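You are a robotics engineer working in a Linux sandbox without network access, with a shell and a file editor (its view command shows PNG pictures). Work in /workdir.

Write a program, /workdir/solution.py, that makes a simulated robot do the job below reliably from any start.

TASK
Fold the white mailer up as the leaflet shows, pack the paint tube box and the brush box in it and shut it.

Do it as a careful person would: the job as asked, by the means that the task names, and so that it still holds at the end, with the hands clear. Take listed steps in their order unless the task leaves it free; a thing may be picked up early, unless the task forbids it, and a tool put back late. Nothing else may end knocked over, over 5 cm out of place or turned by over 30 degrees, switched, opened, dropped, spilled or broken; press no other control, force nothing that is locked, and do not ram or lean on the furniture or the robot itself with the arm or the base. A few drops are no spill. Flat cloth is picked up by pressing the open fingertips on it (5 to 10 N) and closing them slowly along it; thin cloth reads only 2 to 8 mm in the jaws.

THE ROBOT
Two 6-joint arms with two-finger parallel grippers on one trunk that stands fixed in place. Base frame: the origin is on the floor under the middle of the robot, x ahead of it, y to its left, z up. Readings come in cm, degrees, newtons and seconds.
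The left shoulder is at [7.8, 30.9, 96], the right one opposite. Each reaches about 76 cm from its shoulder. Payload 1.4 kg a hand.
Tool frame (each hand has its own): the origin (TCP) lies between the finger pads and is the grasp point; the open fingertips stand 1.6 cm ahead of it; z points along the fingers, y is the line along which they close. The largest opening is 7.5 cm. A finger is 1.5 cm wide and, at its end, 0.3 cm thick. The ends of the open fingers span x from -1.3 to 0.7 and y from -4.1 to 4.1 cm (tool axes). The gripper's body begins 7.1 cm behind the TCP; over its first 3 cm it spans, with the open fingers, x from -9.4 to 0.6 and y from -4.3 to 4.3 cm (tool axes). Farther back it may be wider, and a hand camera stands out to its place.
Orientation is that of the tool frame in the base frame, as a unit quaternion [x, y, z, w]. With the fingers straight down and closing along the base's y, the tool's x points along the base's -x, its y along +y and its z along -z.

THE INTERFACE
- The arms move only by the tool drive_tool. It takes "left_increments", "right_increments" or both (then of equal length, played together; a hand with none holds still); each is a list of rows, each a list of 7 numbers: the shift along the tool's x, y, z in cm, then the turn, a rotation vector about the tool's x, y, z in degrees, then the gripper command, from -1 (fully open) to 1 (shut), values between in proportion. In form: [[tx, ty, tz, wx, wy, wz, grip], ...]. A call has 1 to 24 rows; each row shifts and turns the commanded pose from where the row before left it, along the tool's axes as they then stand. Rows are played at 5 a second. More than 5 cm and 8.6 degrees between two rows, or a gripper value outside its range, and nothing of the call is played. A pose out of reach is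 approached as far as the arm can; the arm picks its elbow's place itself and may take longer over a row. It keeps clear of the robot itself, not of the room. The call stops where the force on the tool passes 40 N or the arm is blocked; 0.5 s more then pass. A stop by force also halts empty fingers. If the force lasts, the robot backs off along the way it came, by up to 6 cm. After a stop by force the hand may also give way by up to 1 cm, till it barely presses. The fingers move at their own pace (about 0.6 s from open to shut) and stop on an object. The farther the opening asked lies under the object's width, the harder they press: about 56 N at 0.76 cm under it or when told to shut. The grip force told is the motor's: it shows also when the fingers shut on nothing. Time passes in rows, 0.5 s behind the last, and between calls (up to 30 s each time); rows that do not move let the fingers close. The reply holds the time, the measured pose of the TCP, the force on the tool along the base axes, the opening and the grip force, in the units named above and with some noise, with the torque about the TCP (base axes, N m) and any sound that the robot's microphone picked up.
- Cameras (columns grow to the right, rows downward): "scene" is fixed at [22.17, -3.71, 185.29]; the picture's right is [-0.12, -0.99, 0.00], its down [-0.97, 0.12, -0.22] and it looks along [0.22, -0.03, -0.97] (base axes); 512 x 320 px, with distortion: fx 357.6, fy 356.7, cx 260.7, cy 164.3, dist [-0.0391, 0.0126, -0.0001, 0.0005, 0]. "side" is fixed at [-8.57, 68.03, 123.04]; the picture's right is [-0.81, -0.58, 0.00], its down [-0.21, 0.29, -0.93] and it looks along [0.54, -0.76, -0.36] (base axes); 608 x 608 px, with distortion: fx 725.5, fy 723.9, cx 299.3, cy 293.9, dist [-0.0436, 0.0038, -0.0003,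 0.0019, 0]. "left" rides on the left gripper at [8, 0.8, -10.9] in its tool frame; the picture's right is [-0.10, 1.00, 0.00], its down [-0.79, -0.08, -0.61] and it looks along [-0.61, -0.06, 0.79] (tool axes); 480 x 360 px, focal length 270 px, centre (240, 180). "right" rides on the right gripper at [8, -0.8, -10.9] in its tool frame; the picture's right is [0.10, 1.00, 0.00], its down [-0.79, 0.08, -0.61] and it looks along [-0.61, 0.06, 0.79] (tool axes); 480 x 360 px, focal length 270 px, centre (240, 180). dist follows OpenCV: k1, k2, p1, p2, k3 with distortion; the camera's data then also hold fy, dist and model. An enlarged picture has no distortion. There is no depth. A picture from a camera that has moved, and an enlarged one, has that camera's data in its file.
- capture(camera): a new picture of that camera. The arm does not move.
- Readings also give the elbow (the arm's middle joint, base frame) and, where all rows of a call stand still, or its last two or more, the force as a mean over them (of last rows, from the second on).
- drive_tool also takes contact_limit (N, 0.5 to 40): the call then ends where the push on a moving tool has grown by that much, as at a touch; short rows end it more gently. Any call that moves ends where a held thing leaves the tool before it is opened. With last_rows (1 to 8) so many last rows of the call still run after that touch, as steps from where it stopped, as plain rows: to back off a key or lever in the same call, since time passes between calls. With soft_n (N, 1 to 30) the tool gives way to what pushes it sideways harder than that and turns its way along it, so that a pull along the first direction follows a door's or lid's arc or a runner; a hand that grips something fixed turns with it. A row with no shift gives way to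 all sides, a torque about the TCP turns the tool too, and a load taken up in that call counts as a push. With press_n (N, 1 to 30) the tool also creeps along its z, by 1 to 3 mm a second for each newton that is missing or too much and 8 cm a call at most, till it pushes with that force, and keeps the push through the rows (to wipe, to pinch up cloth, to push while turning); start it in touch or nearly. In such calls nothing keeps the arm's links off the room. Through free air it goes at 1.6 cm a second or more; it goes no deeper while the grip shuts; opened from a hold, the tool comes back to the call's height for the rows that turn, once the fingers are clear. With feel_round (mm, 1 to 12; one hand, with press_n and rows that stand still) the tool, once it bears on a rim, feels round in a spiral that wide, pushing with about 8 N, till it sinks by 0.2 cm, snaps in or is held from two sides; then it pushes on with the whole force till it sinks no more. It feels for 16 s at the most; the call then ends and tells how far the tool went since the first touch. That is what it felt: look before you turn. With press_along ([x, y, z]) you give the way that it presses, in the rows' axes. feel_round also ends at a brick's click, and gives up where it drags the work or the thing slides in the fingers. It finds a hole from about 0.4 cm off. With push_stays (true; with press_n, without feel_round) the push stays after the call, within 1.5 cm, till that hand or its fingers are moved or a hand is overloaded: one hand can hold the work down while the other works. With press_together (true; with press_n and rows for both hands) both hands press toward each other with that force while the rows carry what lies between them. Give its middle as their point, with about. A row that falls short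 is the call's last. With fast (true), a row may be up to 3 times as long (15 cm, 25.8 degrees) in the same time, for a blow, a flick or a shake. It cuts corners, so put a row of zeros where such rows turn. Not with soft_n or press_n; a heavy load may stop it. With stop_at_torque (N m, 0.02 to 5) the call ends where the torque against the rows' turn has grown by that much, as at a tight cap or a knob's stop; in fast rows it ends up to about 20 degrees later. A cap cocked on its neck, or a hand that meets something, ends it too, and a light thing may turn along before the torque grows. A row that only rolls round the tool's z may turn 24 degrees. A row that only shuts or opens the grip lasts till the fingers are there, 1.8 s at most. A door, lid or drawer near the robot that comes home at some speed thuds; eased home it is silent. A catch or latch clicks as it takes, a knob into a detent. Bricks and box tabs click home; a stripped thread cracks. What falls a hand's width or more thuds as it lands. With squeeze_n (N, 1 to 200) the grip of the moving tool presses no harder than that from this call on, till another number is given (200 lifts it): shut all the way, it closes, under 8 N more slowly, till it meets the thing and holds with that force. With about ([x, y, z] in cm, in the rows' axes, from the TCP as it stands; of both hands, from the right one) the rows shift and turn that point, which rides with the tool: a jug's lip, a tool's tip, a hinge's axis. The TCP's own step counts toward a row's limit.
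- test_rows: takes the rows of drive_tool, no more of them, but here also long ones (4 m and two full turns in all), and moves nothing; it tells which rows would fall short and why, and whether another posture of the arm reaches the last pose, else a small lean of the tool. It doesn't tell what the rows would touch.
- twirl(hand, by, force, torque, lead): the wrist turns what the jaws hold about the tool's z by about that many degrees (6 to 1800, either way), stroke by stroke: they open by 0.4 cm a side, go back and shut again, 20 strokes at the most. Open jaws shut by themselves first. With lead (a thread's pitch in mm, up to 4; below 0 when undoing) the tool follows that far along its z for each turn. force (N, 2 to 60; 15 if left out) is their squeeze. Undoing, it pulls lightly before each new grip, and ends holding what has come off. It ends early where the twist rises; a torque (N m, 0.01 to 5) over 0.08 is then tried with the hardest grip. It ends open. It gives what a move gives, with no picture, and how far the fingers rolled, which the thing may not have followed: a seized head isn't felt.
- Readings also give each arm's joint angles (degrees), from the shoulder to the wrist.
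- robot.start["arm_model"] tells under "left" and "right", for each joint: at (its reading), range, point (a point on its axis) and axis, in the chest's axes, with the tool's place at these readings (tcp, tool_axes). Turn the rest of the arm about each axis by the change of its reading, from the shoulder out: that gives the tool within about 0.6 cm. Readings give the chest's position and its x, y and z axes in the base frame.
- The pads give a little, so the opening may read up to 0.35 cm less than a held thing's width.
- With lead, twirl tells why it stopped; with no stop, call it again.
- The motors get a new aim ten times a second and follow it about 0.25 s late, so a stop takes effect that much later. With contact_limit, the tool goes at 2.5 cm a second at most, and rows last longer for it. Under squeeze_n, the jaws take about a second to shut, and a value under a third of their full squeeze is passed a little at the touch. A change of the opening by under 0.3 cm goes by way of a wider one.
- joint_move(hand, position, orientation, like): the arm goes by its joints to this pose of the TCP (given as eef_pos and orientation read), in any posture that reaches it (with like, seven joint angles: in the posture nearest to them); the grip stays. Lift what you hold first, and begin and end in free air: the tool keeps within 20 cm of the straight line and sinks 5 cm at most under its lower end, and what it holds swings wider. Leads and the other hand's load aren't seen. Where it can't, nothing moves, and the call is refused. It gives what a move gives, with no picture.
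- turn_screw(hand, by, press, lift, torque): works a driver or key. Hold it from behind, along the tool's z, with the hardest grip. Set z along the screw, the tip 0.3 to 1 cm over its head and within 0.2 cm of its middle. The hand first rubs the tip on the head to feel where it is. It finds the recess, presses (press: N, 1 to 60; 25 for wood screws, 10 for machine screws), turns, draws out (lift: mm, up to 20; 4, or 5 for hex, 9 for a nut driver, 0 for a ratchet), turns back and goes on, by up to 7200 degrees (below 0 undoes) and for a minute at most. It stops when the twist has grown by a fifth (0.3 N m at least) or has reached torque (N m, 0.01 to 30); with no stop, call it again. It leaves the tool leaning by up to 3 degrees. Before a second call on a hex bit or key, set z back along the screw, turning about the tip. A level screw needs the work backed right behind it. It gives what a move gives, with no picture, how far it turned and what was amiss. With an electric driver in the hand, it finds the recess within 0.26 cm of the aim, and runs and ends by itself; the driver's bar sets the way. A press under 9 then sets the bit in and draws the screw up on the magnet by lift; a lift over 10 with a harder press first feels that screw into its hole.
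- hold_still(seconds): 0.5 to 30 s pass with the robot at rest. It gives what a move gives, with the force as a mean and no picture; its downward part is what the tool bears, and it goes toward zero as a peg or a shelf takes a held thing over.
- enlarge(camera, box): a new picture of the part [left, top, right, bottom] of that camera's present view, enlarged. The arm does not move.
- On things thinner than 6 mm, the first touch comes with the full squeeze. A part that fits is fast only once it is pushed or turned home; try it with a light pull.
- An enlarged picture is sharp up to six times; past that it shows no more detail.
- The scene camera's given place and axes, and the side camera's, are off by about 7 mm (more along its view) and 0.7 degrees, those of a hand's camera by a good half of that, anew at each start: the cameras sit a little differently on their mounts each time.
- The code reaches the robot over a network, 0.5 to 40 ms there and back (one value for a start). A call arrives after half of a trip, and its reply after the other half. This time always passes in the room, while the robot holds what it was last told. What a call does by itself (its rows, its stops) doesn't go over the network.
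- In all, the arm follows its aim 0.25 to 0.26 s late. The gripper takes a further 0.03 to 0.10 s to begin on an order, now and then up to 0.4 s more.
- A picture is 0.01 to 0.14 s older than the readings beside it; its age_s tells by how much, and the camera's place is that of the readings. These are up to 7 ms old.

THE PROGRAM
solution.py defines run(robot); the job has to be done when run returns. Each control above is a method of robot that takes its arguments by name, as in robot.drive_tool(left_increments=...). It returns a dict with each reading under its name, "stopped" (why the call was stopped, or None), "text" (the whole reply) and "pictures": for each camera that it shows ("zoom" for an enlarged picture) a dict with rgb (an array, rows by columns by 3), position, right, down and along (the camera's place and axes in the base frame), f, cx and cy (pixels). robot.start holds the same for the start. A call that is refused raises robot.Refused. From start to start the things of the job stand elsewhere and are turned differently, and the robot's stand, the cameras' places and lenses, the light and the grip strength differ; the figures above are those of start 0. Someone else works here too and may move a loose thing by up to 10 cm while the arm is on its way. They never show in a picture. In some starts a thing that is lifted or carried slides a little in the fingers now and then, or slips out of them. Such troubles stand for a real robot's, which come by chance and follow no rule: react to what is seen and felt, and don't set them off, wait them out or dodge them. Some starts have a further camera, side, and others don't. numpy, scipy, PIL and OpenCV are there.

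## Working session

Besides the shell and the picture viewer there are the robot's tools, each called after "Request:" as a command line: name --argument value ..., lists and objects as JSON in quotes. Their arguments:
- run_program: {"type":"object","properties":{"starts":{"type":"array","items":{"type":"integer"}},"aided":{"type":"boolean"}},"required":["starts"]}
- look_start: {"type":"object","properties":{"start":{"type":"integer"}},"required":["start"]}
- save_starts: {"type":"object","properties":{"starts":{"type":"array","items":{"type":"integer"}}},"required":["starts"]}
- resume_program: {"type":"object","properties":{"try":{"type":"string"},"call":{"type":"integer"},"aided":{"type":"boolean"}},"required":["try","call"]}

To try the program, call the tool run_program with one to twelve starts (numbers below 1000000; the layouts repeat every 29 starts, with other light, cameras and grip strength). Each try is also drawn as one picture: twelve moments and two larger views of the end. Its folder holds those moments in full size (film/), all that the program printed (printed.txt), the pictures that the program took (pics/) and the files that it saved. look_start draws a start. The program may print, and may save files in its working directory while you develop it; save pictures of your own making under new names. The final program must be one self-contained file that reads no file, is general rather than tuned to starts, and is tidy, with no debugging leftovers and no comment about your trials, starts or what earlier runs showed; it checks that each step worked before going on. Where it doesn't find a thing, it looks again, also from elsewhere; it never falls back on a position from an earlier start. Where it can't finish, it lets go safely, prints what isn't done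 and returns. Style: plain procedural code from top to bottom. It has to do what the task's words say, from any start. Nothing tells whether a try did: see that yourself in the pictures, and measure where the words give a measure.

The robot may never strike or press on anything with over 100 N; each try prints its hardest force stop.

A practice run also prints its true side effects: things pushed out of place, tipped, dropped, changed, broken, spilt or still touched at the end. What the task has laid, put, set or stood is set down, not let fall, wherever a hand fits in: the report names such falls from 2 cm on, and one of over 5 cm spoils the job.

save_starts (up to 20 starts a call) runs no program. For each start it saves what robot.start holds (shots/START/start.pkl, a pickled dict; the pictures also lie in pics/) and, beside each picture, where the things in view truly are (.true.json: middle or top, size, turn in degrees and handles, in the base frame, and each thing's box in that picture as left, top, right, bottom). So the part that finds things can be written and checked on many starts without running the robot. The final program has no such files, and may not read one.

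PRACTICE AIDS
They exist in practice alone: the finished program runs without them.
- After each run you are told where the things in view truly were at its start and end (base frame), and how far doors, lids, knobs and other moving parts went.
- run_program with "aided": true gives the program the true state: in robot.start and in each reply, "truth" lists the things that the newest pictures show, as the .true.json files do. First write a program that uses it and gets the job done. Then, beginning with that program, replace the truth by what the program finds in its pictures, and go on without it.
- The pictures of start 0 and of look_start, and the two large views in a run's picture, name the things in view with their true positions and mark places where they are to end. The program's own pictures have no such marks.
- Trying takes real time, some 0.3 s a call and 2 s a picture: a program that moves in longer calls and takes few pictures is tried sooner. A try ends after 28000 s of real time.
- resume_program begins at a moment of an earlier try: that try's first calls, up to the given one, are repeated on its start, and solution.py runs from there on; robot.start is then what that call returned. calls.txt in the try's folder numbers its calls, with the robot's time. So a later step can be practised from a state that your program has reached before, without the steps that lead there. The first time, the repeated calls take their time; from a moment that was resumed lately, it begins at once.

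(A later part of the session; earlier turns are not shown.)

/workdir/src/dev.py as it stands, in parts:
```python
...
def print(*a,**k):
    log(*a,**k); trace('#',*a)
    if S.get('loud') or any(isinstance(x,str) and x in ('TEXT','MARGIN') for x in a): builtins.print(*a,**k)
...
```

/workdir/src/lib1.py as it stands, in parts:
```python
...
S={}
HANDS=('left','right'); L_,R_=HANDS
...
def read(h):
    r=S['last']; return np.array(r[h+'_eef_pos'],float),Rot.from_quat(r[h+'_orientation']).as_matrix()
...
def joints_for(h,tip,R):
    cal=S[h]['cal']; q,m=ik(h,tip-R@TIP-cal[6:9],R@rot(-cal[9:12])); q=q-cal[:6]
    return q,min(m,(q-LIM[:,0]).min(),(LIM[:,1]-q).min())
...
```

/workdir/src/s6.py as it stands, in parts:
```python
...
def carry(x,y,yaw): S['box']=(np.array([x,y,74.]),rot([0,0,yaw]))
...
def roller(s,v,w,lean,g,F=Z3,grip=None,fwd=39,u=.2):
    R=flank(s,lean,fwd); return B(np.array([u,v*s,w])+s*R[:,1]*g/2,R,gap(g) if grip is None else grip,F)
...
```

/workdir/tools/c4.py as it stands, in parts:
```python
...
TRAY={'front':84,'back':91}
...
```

View /workdir/v/a.png

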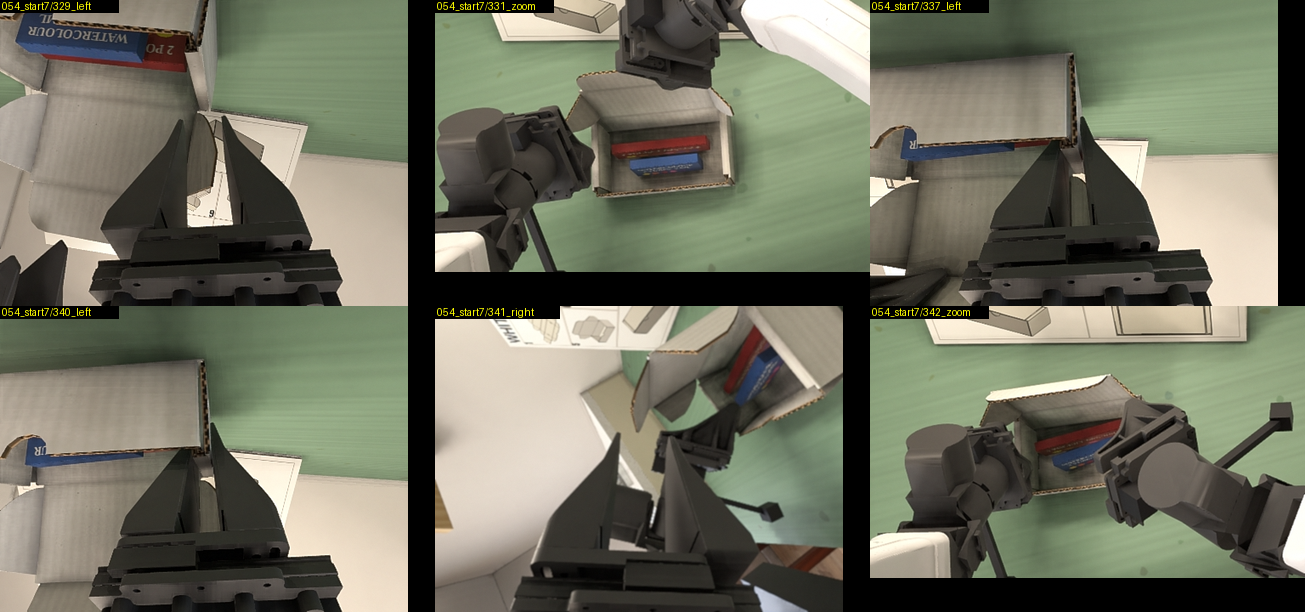

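```bash
cd /workdir && grep -h -B2 -A1 "robot's body" runs/054_start7/trace.txt runs/052_start7/trace.txt runs/052_start4/trace.txt | cut -c1-160; cat > tools/c6.py <<'E'
exec(open('/workdir/tools/c4.py').read().split("S['ang']={**TRAY,'wingL'")[0])
for x in (36.5,37.5,38.5,40,41,42):
  for s in (1,-1):
    carry(x,9*s,10*s); h=HANDS[::s][0]; S[h]={'cal':np.zeros(12)}; g=HANDS[::s][1]; S[g]={'cal':np.zeros(12)}
    if s<0: continue
    print(x,'holder',joints_for(h,*roller(s,7.5,1.8,3,.95,fwd=48,u=1.3)[:2])[0],'roller',joints_for(g,*roller(-s,7.5,1.5,0,.95)[:2])[0],joints_for(g,*roller(-s,14,6,35,.95,fwd=33)[:2])[0])
E
python3 tools/c6.py; head -c 600 runs/054_start7/calls.txt
```

```text
202 l [-0.2 16.5  0.6] e[-0.4 -0.1 -0.1] F[-1 -1  0] g0.01 r [ 0.1 -8.5  3.9] e[-0.5 -0.5 -0.2] F[ 1  1 -1] g0.86
203 l [-0.2 16.5  0.6] e[-0.4 -0.1 -0.1] F[0 1 1] g0.01 r [-0.1 -8.6  1.6] e[-0.7 -0.6 -0.3] F[-1 -2  8] g0.86
# 204 TEXT ["right hand out of reach, approached as far as the arm can: row 4 (row 4: the arm would meet the robot's body; "]
205 l [-0.2 16.5  0.6] e[-0.4 -0.1 -0.1] F[1 1 0] g0.01 r [ 0.1 -8.7  1.7] e[0. 0. 0.] F[-3 -1 14] g0.86
# 208 under back=86 front=80 Lbe=94 Ltop=17 Rbe=89 Rfe=89 Rin=98 Rout=90 Rtop=82 @37.2 -10.5 74.4 y-9 t2
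# 209 TEXT ["right hand out of reach, approached as far as the arm can: row 4 (row 4: the arm would meet the robot's body; "]
210 l [ 0.5 17.   0.6] e[-0.4 -0.1 -0.1] F[-1  0  1] g0.01 r [ 0.5 -8.3  1.7] e[0. 0. 0.] F[1 1 5] g0.86
--
188 l [ 0.1 16.5  0.6] e[-0.1 -0.1 -0.1] F[1 1 0] g0.02 r [ 0.  -8.5  1.3] e[-0.7 -0.5 -0.6] F[-5 -1 17] g0.90
# 191 under back=85 front=66 Lbe=94 Lin=15 Lout=3 Rbe=89 Rfe=89 Rin=98 Rout=90 Rtop=82 @37.5 -10.1 74.4 y-10 t2
# 192 TEXT ["right hand out of reach, approached as far as the arm can: row 1 (row 1: the arm would meet the robot's body; "]
193 l [ 0.7 16.9  0.6] e[-0.1 -0.1 -0.1] F[1 2 0] g0.02 r [ 1.  -8.2  1.6] e[0. 0. 0.] F[-2 -1 15] g0.90
--
199 l [-0.1  8.4  1.4] e[-0.9  0.4 -0.6] F[-6  2 19] g0.89 r [  0.2 -16.7   0.8] e[ 0.  -0.1  0.1] F[-1  0  1] g0.00
# 202 under back=85 front=66 Lbe=89 Lfe=89 Lin=98 Lout=90 Ltop=82 Rbe=94 Rin=11 Rout=3 Rtop=6 @38.2 10.0 74.4 y9 t2
# 203 TEXT ["left hand out of reach, approached as far as the arm can: row 2 (row 2: the arm would meet the robot's body; s"]
204 l [0.9 8.1 1.7] e[0. 0. 0.] F[4 0 8] g0.89 r [  1.2 -17.    0.8] e[ 0.  -0.1  0.1] F[0 0 0] g0.00
36.5 holder [ 34.9  20.8 153.8 -34.1 120.   35.3] roller [ 50.8  36.2 115.2  -2.9 114.3  33.9] [ 25.6  23.6 135.3 -22.5  71.5  33.7]
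37.5 holder [ 33.6  21.8 152.  -33.9 119.2  34.1] roller [ 49.7  37.2 113.5  -2.6 113.7  32.8] [ 24.9  24.9 133.  -21.3  71.   33.2]
38.5 holder [ 32.4  22.8 150.1 -33.5 118.4  33.1] roller [ 48.6  38.1 111.7  -2.2 113.1  31.8] [ 24.2  26.2 130.6 -20.1  70.5  32.6]
40 holder [ 30.7  24.3 147.2 -32.8 117.3  31.6] roller [ 47.   39.6 108.9  -1.5 112.3  30.4] [ 23.2  28.3 126.9 -18.1  69.9  31.8]
41 holder [ 29.7  25.3 145.2 -32.2 116.6  30.7] roller [ 46.   40.7 107.   -0.9 111.7  29.4] [ 22.5  29.6 124.4 -16.8  69.4  31.3]
42 holder [ 28.7  26.4 143.2 -31.6 115.9  29.9] roller [ 45.   41.8 104.9  -0.3 111.2  28.6] [ 21.9  31.  121.9 -15.5  69.   30.9]
1 1.8 s drive_tool
2 3.8 s drive_tool
3 3.8 s enlarge
4 3.9 s capture
5 4.0 s capture
6 5.9 s drive_tool
7 6.0 s capture
8 6.0 s capture
9 8.8 s drive_tool
10 8.9 s capture
11 8.9 s capture
12 16.8 s drive_tool
13 16.9 s capture
14 17.0 s capture
15 18.8 s drive_tool
16 20.8 s drive_tool
17 21.5 s drive_tool
18 23.9 s drive_tool
19 25.1 s drive_tool
20 26.2 s drive_tool
21 27.6 s drive_tool
22 27.7 s capture
23 27.7 s capture
24 30.4 s drive_tool
25 30.4 s capture
26 30.5 s capture
27 30.5 s enlarge
28 31.6 s drive_tool
29 32.7 s drive_tool
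30 33.7 s drive_tool
31 35.1 s drive_tool
32 39.0 s d
```

```bash
cd /workdir && ls src tools && wc -l src/*.py && cat src/lib1.py
```

```text
src:
aid.py
dev.py
e1.py
e2.py
e3.py
e4.py
e5.py
kin.py
lib0.py
lib1.py
s1.py
s2.py
s3.py
s4.py
s5.py
s6.py
vis0.py
x1.py
x2.py

tools:
an1.py
an2.py
c1.py
c2.py
c3.py
c4.py
c5.py
c6.py
dev.py
dry.py
dv.py
f1.py
geo.py
leaf.json
lf.py
mont.py
ortho.py
top.py
    37 src/aid.py
    19 src/dev.py
    27 src/e1.py
    23 src/e2.py
    17 src/e3.py
    28 src/e4.py
    18 src/e5.py
    23 src/kin.py
   105 src/lib0.py
   172 src/lib1.py
    73 src/s1.py
   155 src/s2.py
   199 src/s3.py
   246 src/s4.py
   281 src/s5.py
   307 src/s6.py
   124 src/vis0.py
     3 src/x1.py
    11 src/x2.py
  1868 total
import time, pickle, re
import numpy as np, cv2
from scipy.spatial.transform import Rotation as Rot
np.set_printoptions(precision=1,suppress=True,linewidth=200)
S={}
HANDS=('left','right'); L_,R_=HANDS
SIDE={'left':1,'right':-1}
TIP=np.array([0.0,0,1.45])
LAG_UP=np.array([.29,.58,.52,.42,.38,.42]); LAG_DOWN=np.array([.29,.95,.55,.42,.4,.38])
def unit(v):
    v=np.asarray(v,float); return v/np.linalg.norm(v)
def rot(v): return Rot.from_rotvec(np.asarray(v,float),degrees=True).as_matrix()
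def rvec(R): return Rot.from_matrix(R).as_rotvec(degrees=True)
def frame(z,x=None,y=None):
    z=unit(z)
    if y is None: y=np.cross(z,x)
    x=unit(np.cross(y,z)); return np.stack([x,np.cross(z,x),z],1)
def ori(az,tilt,xaz):
    a,b=np.radians([az,xaz])
    return rot(np.array([np.sin(a),-np.cos(a),0])*tilt)@frame([0,0,-1],x=[np.cos(b),np.sin(b),0])
def read(h):
    r=S['last']; return np.array(r[h+'_eef_pos'],float),Rot.from_quat(r[h+'_orientation']).as_matrix()
def true_pose(h,q,cal=None):
    cal=S[h]['cal'] if cal is None else cal
    p,R=fk(h,q+cal[:6]); R=R@rot(cal[9:12]); return p+cal[6:9]+R@TIP,R
def joints_for(h,tip,R):
    cal=S[h]['cal']; q,m=ik(h,tip-R@TIP-cal[6:9],R@rot(-cal[9:12])); q=q-cal[:6]
    return q,min(m,(q-LIM[:,0]).min(),(LIM[:,1]-q).min())
def now(h): return true_pose(h,ik(h,*read(h))[0])
def tob(p,R=None):
    o,Rb=S['box']; return Rb.T@(p-o) if R is None else (Rb.T@(p-o),Rb.T@R)
def tipb(h): return tob(now(h)[0])
def rebase(h):
    H=S[h]; H['cmd']=read(h); H['aim']=now(h); H['q']=ik(h,*read(h))[0]; H['lead']=np.zeros(6); H['F']=np.zeros(3)
def begin(robot):
    S['robot']=robot; S['last']=robot.start; S['n']=0
    for h in HANDS:
        S[h]={'cal':np.zeros(12),'shots':[],'g':1-2*robot.start[h+'_finger_gap']/7.5 if .3<robot.start[h+'_finger_gap']<7.3 else (-1. if robot.start[h+'_finger_gap']>7 else 1.)}; rebase(h)
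def gap(x): return float(np.clip(1-2*x/7.5,-1,1))
def B(tip,R=None,g=None,F=None):
    o,Rb=S['box']; return (None if tip is None else o+Rb@np.array(tip,float),None if R is None else Rb@R,g,None if F is None else Rb@np.array(F,float))
KP=np.array([80,80,80,10,10,10.])
def jac(h,q):
    p,R=fk(h,q); J=[]
    for d in np.eye(6)*.01:
        p2,R2=fk(h,q+d); J.append((p2+R2@TIP-p-R@TIP)/np.radians(.01)/100)
    return np.array(J)
def go(left=None,right=None,step=2.5,turn=6.0,n=1,hold=0,ff=1.0,**kw):
    T={h:(t if isinstance(t,list) else [t]) for h,t in (('left',left),('right',right)) if t is not None}
    K=max(len(t) for t in T.values()); way={h:[] for h in T}; cur={h:(*S[h]['aim'],S[h]['g'],S[h]['F']) for h in T}
    for k in range(K):
        N=n; nxt={}
        for h,t in T.items():
            t=t[min(k,len(t)-1)]; t=tuple(t)+(None,)*(4-len(t))
            nxt[h]=[a if b is None else b for a,b in zip(cur[h],t)]
            N=max(N,int(np.ceil(np.linalg.norm(nxt[h][0]-cur[h][0])/step+np.linalg.norm(nxt[h][3]-cur[h][3])/3-1e-6)),int(np.ceil(np.linalg.norm(rvec(cur[h][1].T@nxt[h][1]))/turn-1e-6)))
        for h in T:
            p,R,g,F=cur[h]; w=rvec(R.T@nxt[h][1])
            way[h]+=[(p+(nxt[h][0]-p)*f,R@rot(w*f),nxt[h][2],F+(nxt[h][3]-F)*f) for f in np.arange(1,N+1)/N]
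        cur=nxt
    poses={}
    for h in T:
        H=S[h]; poses[h]=[(*H['cmd'],H['g'])]; worst=99
        q=ik(h,*read(h))[0]; H['lead']=np.clip(H['lead']+H['q']-q,-LAG_DOWN,LAG_UP); H['q']=q
        for tip,R,g,F in way[h]+[way[h][-1]]*hold:
            q,m=joints_for(h,tip,R); d=q-H['q']; worst=min(worst,m)
            H['lead']=np.clip(H['lead']+d*6,-LAG_DOWN*ff,LAG_UP*ff); H['q']=q
            poses[h].append((*fk(h,q+H['lead']+(np.degrees(jac(h,q)@F/KP) if F.any() else 0)),g))
        if worst<2.5: print('MARGIN',h,worst,q)
        H['cmd']=poses[h][-1][:2]; H['aim']=(tip,R); H['g']=g; H['F']=F
    start={h:P[0][:2] for h,P in poses.items()}; at=1; heard=''; count=len(poses[h]); stops=0
    while at<count:
        rows={h:[] for h in poses}; index=[]
        for i in range(at,count):
            d={h:(start[h][1].T@(P[i][0]-start[h][0]),rvec(start[h][1].T@P[i][1])) for h,P in poses.items()}
            N=1+int(max(max(np.linalg.norm(t)/4.9,np.linalg.norm(w)/8.5) for t,w in d.values()))
            if stops and not index: N=min(24,4*N)
            if len(index)+N>24: break
            for h,(t,w) in d.items(): rows[h]+=[[*map(float,rot(-w*k/N)@t/N),*map(float,w/N),float(poses[h][i][2])] for k in range(N)]; start[h]=poses[h][i][:2]
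            index+=[i]*N
        r=S['last']=S['robot'].drive_tool(**{h+'_increments':rows[h] for h in rows},**kw); S['n']+=1; at=index[-1]+1; heard+=r['text']
        odd=[l for l in r['text'].split('\n') if not l.startswith(('clock','left_','right_','chest','truth','left joints allow','right joints allow','stops so far'))]
        if odd: print(S['n'],'TEXT' if 'click' not in odd[0] else '',[o[:110] for o in odd])
        if r['stopped']:
            stops+=1; show('STOP'); print('STOP cmd',[np.linalg.norm(start[h][0]-read(h)[0]) for h in start]); look('stop',*HANDS)
            if stops>1:
                for h in HANDS: rebase(h)
                break
            at=index[int(re.search(r'row (\d+)',r['stopped'])[1])-1]; start={h:read(h) for h in HANDS}
            for h in HANDS: poses.setdefault(h,[(*S[h]['cmd'],S[h]['g'])]*count)
        elif 'out of reach' in r['text']:
            for h in T:
                try: S['last']=S['robot'].joint_move(hand=h,position=list(r[h+'_eef_pos']),orientation=list(r[h+'_orientation'])); S['n']+=1; rebase(h); S[h]['cmd']=(np.array(r[h+'_eef_pos']),Rot.from_quat(r[h+'_orientation']).as_matrix())
                except S['robot'].Refused as e: print('TEXT',e); rebase(h)
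            break
    if not S.get('dry'): trace(S['n'],*['%s %s e%s F%s g%.2f'%(h[0],tipb(h),S['box'][1].T@(now(h)[0]-S[h]['aim'][0]),(S['box'][1].T@r[h+'_wrist_force']).round().astype(int),r[h+'_finger_gap']) for h in HANDS])
    return heard
def servo(h,skip=(0,0,0),tol=.3,times=3,limit=5):
    k=S['box'][1]@np.array(skip,float); extra=np.zeros(3)
    for _ in range(times):
        e=S[h]['aim'][0]-now(h)[0]; e-=k*(k@e)
        if np.linalg.norm(e)<tol or S.get('dry'): break
        J=jac(h,S[h]['q']); d=np.linalg.solve(100*J.T@(J/KP[:,None])+.12*np.eye(3),.75*e)
        d=(extra+d)*min(1,limit/np.linalg.norm(extra+d))-extra; extra=extra+d; go(**{h:(None,None,None,S[h]['F']+d)},n=2)
    return S['box'][1].T@extra
def show(tag,hs=HANDS):
    r=S['last']
    for h in hs:
        print(S['n'],tag,h[0],'tip',tipb(h),'err',S['box'][1].T@(now(h)[0]-S[h]['aim'][0]),'F',(S['box'][1].T@r[h+'_wrist_force']).round().astype(int),'g',r[h+'_finger_gap'])
def cap(c):
    S['n']+=1; r=S['robot'].capture(camera=c); S['tr']=r.get('truth',[]); return r['pictures'][c]
SHORT={'right ':'R','left ':'L','front ear':'fe','back ear':'be','outer wall':'out','inner wall':'in','wall top':'top',' wall':'','lid wing':'wing'}
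def truth(tag,T=None):
    T=S['tr'] if T is None else T; s=' '.join(f"{t['name'][13:]}={t['now']:.0f}" for t in sorted(T,key=lambda t:t['name']) if 'now' in t and abs(t['now'])>=2.5)
    for a,b in SHORT.items(): s=s.replace(a,b)
    print(S['n'],tag,s,*['@%s %s %s y%d t%d'%(*t['centre'],t['yaw']+90,t['tilt']) for t in T if t['name']=='white mailer'])
def look(tag,*cams):
    T={}
    for c in cams or ('right',):
        cap(c); T.update({t['name']:t for t in S['tr']})
    S['tr']=list(T.values()); truth(tag)
def thing(name):
    t=[t for t in S['tr'] if t['name']==name]
    if not t: cap('scene'); t=[t for t in S['tr'] if t['name']==name]
    return t[0]
def true_box():
    if S.get("dry"): return
    t=thing('white mailer'); S['box']=(np.array([*t['centre'][:2],74]),rot([0,0,t['yaw']+90]))
def proj(c,P):
    d=np.asarray(P,float)-c['position']
    z=d@c['along']; x=d@c['right']/z; y=d@c['down']/z
    if c.get('dist') is not None:
        k1,k2,p1,p2,k3=c['dist']; r=x*x+y*y; g=1+k1*r+k2*r*r+k3*r**3
        x,y=x*g+2*p1*x*y+p2*(r+2*x*x), y*g+p1*(r+2*y*y)+2*p2*x*y
    return np.stack([c['f']*x+c['cx'],c.get('fy',c['f'])*y+c['cy']],-1)
def zoom(cam,P,rad):
    c=S.setdefault('cam_'+cam,None) or cap(cam); S['cam_'+cam]=c
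    q=proj(c,P); w=rad*c['f']/((np.array(P)-c['position'])@c['along']); H,W=c['rgb'].shape[:2]
    wx=w*W/H
    b=[int(max(0,q[0]-wx)),int(max(0,q[1]-w)),int(min(W,q[0]+wx)),int(min(H,q[1]+w))]
    S['n']+=1; r=S['robot'].enlarge(camera=cam,box=b); S['tr']=r.get('truth',[])
    return r['pictures']['zoom']
def shot(h):
    c=cap(h); c['read']=read(h); c['q']=ik(h,*read(h))[0]; c['hand']=h; return c
def seat(c):
    h=c['hand']; p,R=c['read']; tip,Rt=true_pose(h,c['q']); d=dict(c,tip=tip,R=Rt)
    d['position']=tip+Rt@(R.T@(c['position']-p)+S[h]['mount']-TIP)
    for k in ('right','down','along'): d[k]=Rt@R.T@c[k]
    return d
def calib(c,ang={},names=None):
    o,Rb=S['box']; h=c['hand']; c=seat(c); tip,R=c['tip'],c['R']; H=S[h]
    x,cc,q,m=fit_cam(cam_in(c,o,Rb),ang,tob(tip),names)
    H['shots'].append((c['q'],tip+Rb@x[:3],rot(Rb@x[3:])@R))
    def res(cal):
        e=[cal/([1.5]*6+[1.]*3+[.5]*3)]
        for qq,p,R in H['shots']:
            p2,R2=true_pose(h,qq,cal); e+=[(p2-p)/.1,rvec(R2@R.T)/.25]
        return np.concatenate(e)
    H['cal']=least_squares(res,H['cal']).x; H['aim']=true_pose(h,H['q'])
    print('calib',h,x,q[:2])
BULK=np.array([[9,0,-12],[.6,4.3,-8],[.6,-4.3,-8],[-9.4,4.3,-8],[-9.4,-4.3,-8],[-4.45,0,-13],[-4.45,0,-17]])
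def room(h,tip,R):
    q,m=joints_for(h,tip,R); P=tip+(BULK-TIP)@R.T
    return min(m/3,(np.hypot(np.maximum(P[:,0]-13,0),np.maximum(np.abs(P[:,2]-90.5)-1.5,0))-[2,0,0,0,0,3.5,3.5]).min())
def easy(h,t):
    tip,R=t[:2]; e=unit([*(tip[:2]-[6,30*SIDE[h]]),0]); best=None
    for a in sorted(range(-30,46,3),key=abs):
        Q=rot(np.cross(e,[0,0,1])*a)@R; m=room(h,tip,Q)
        if best is None or m>best[0]: best=(m,Q)
        if m>2.5: break
    return (tip,best[1],*t[2:])
Z3=np.zeros(3)
```

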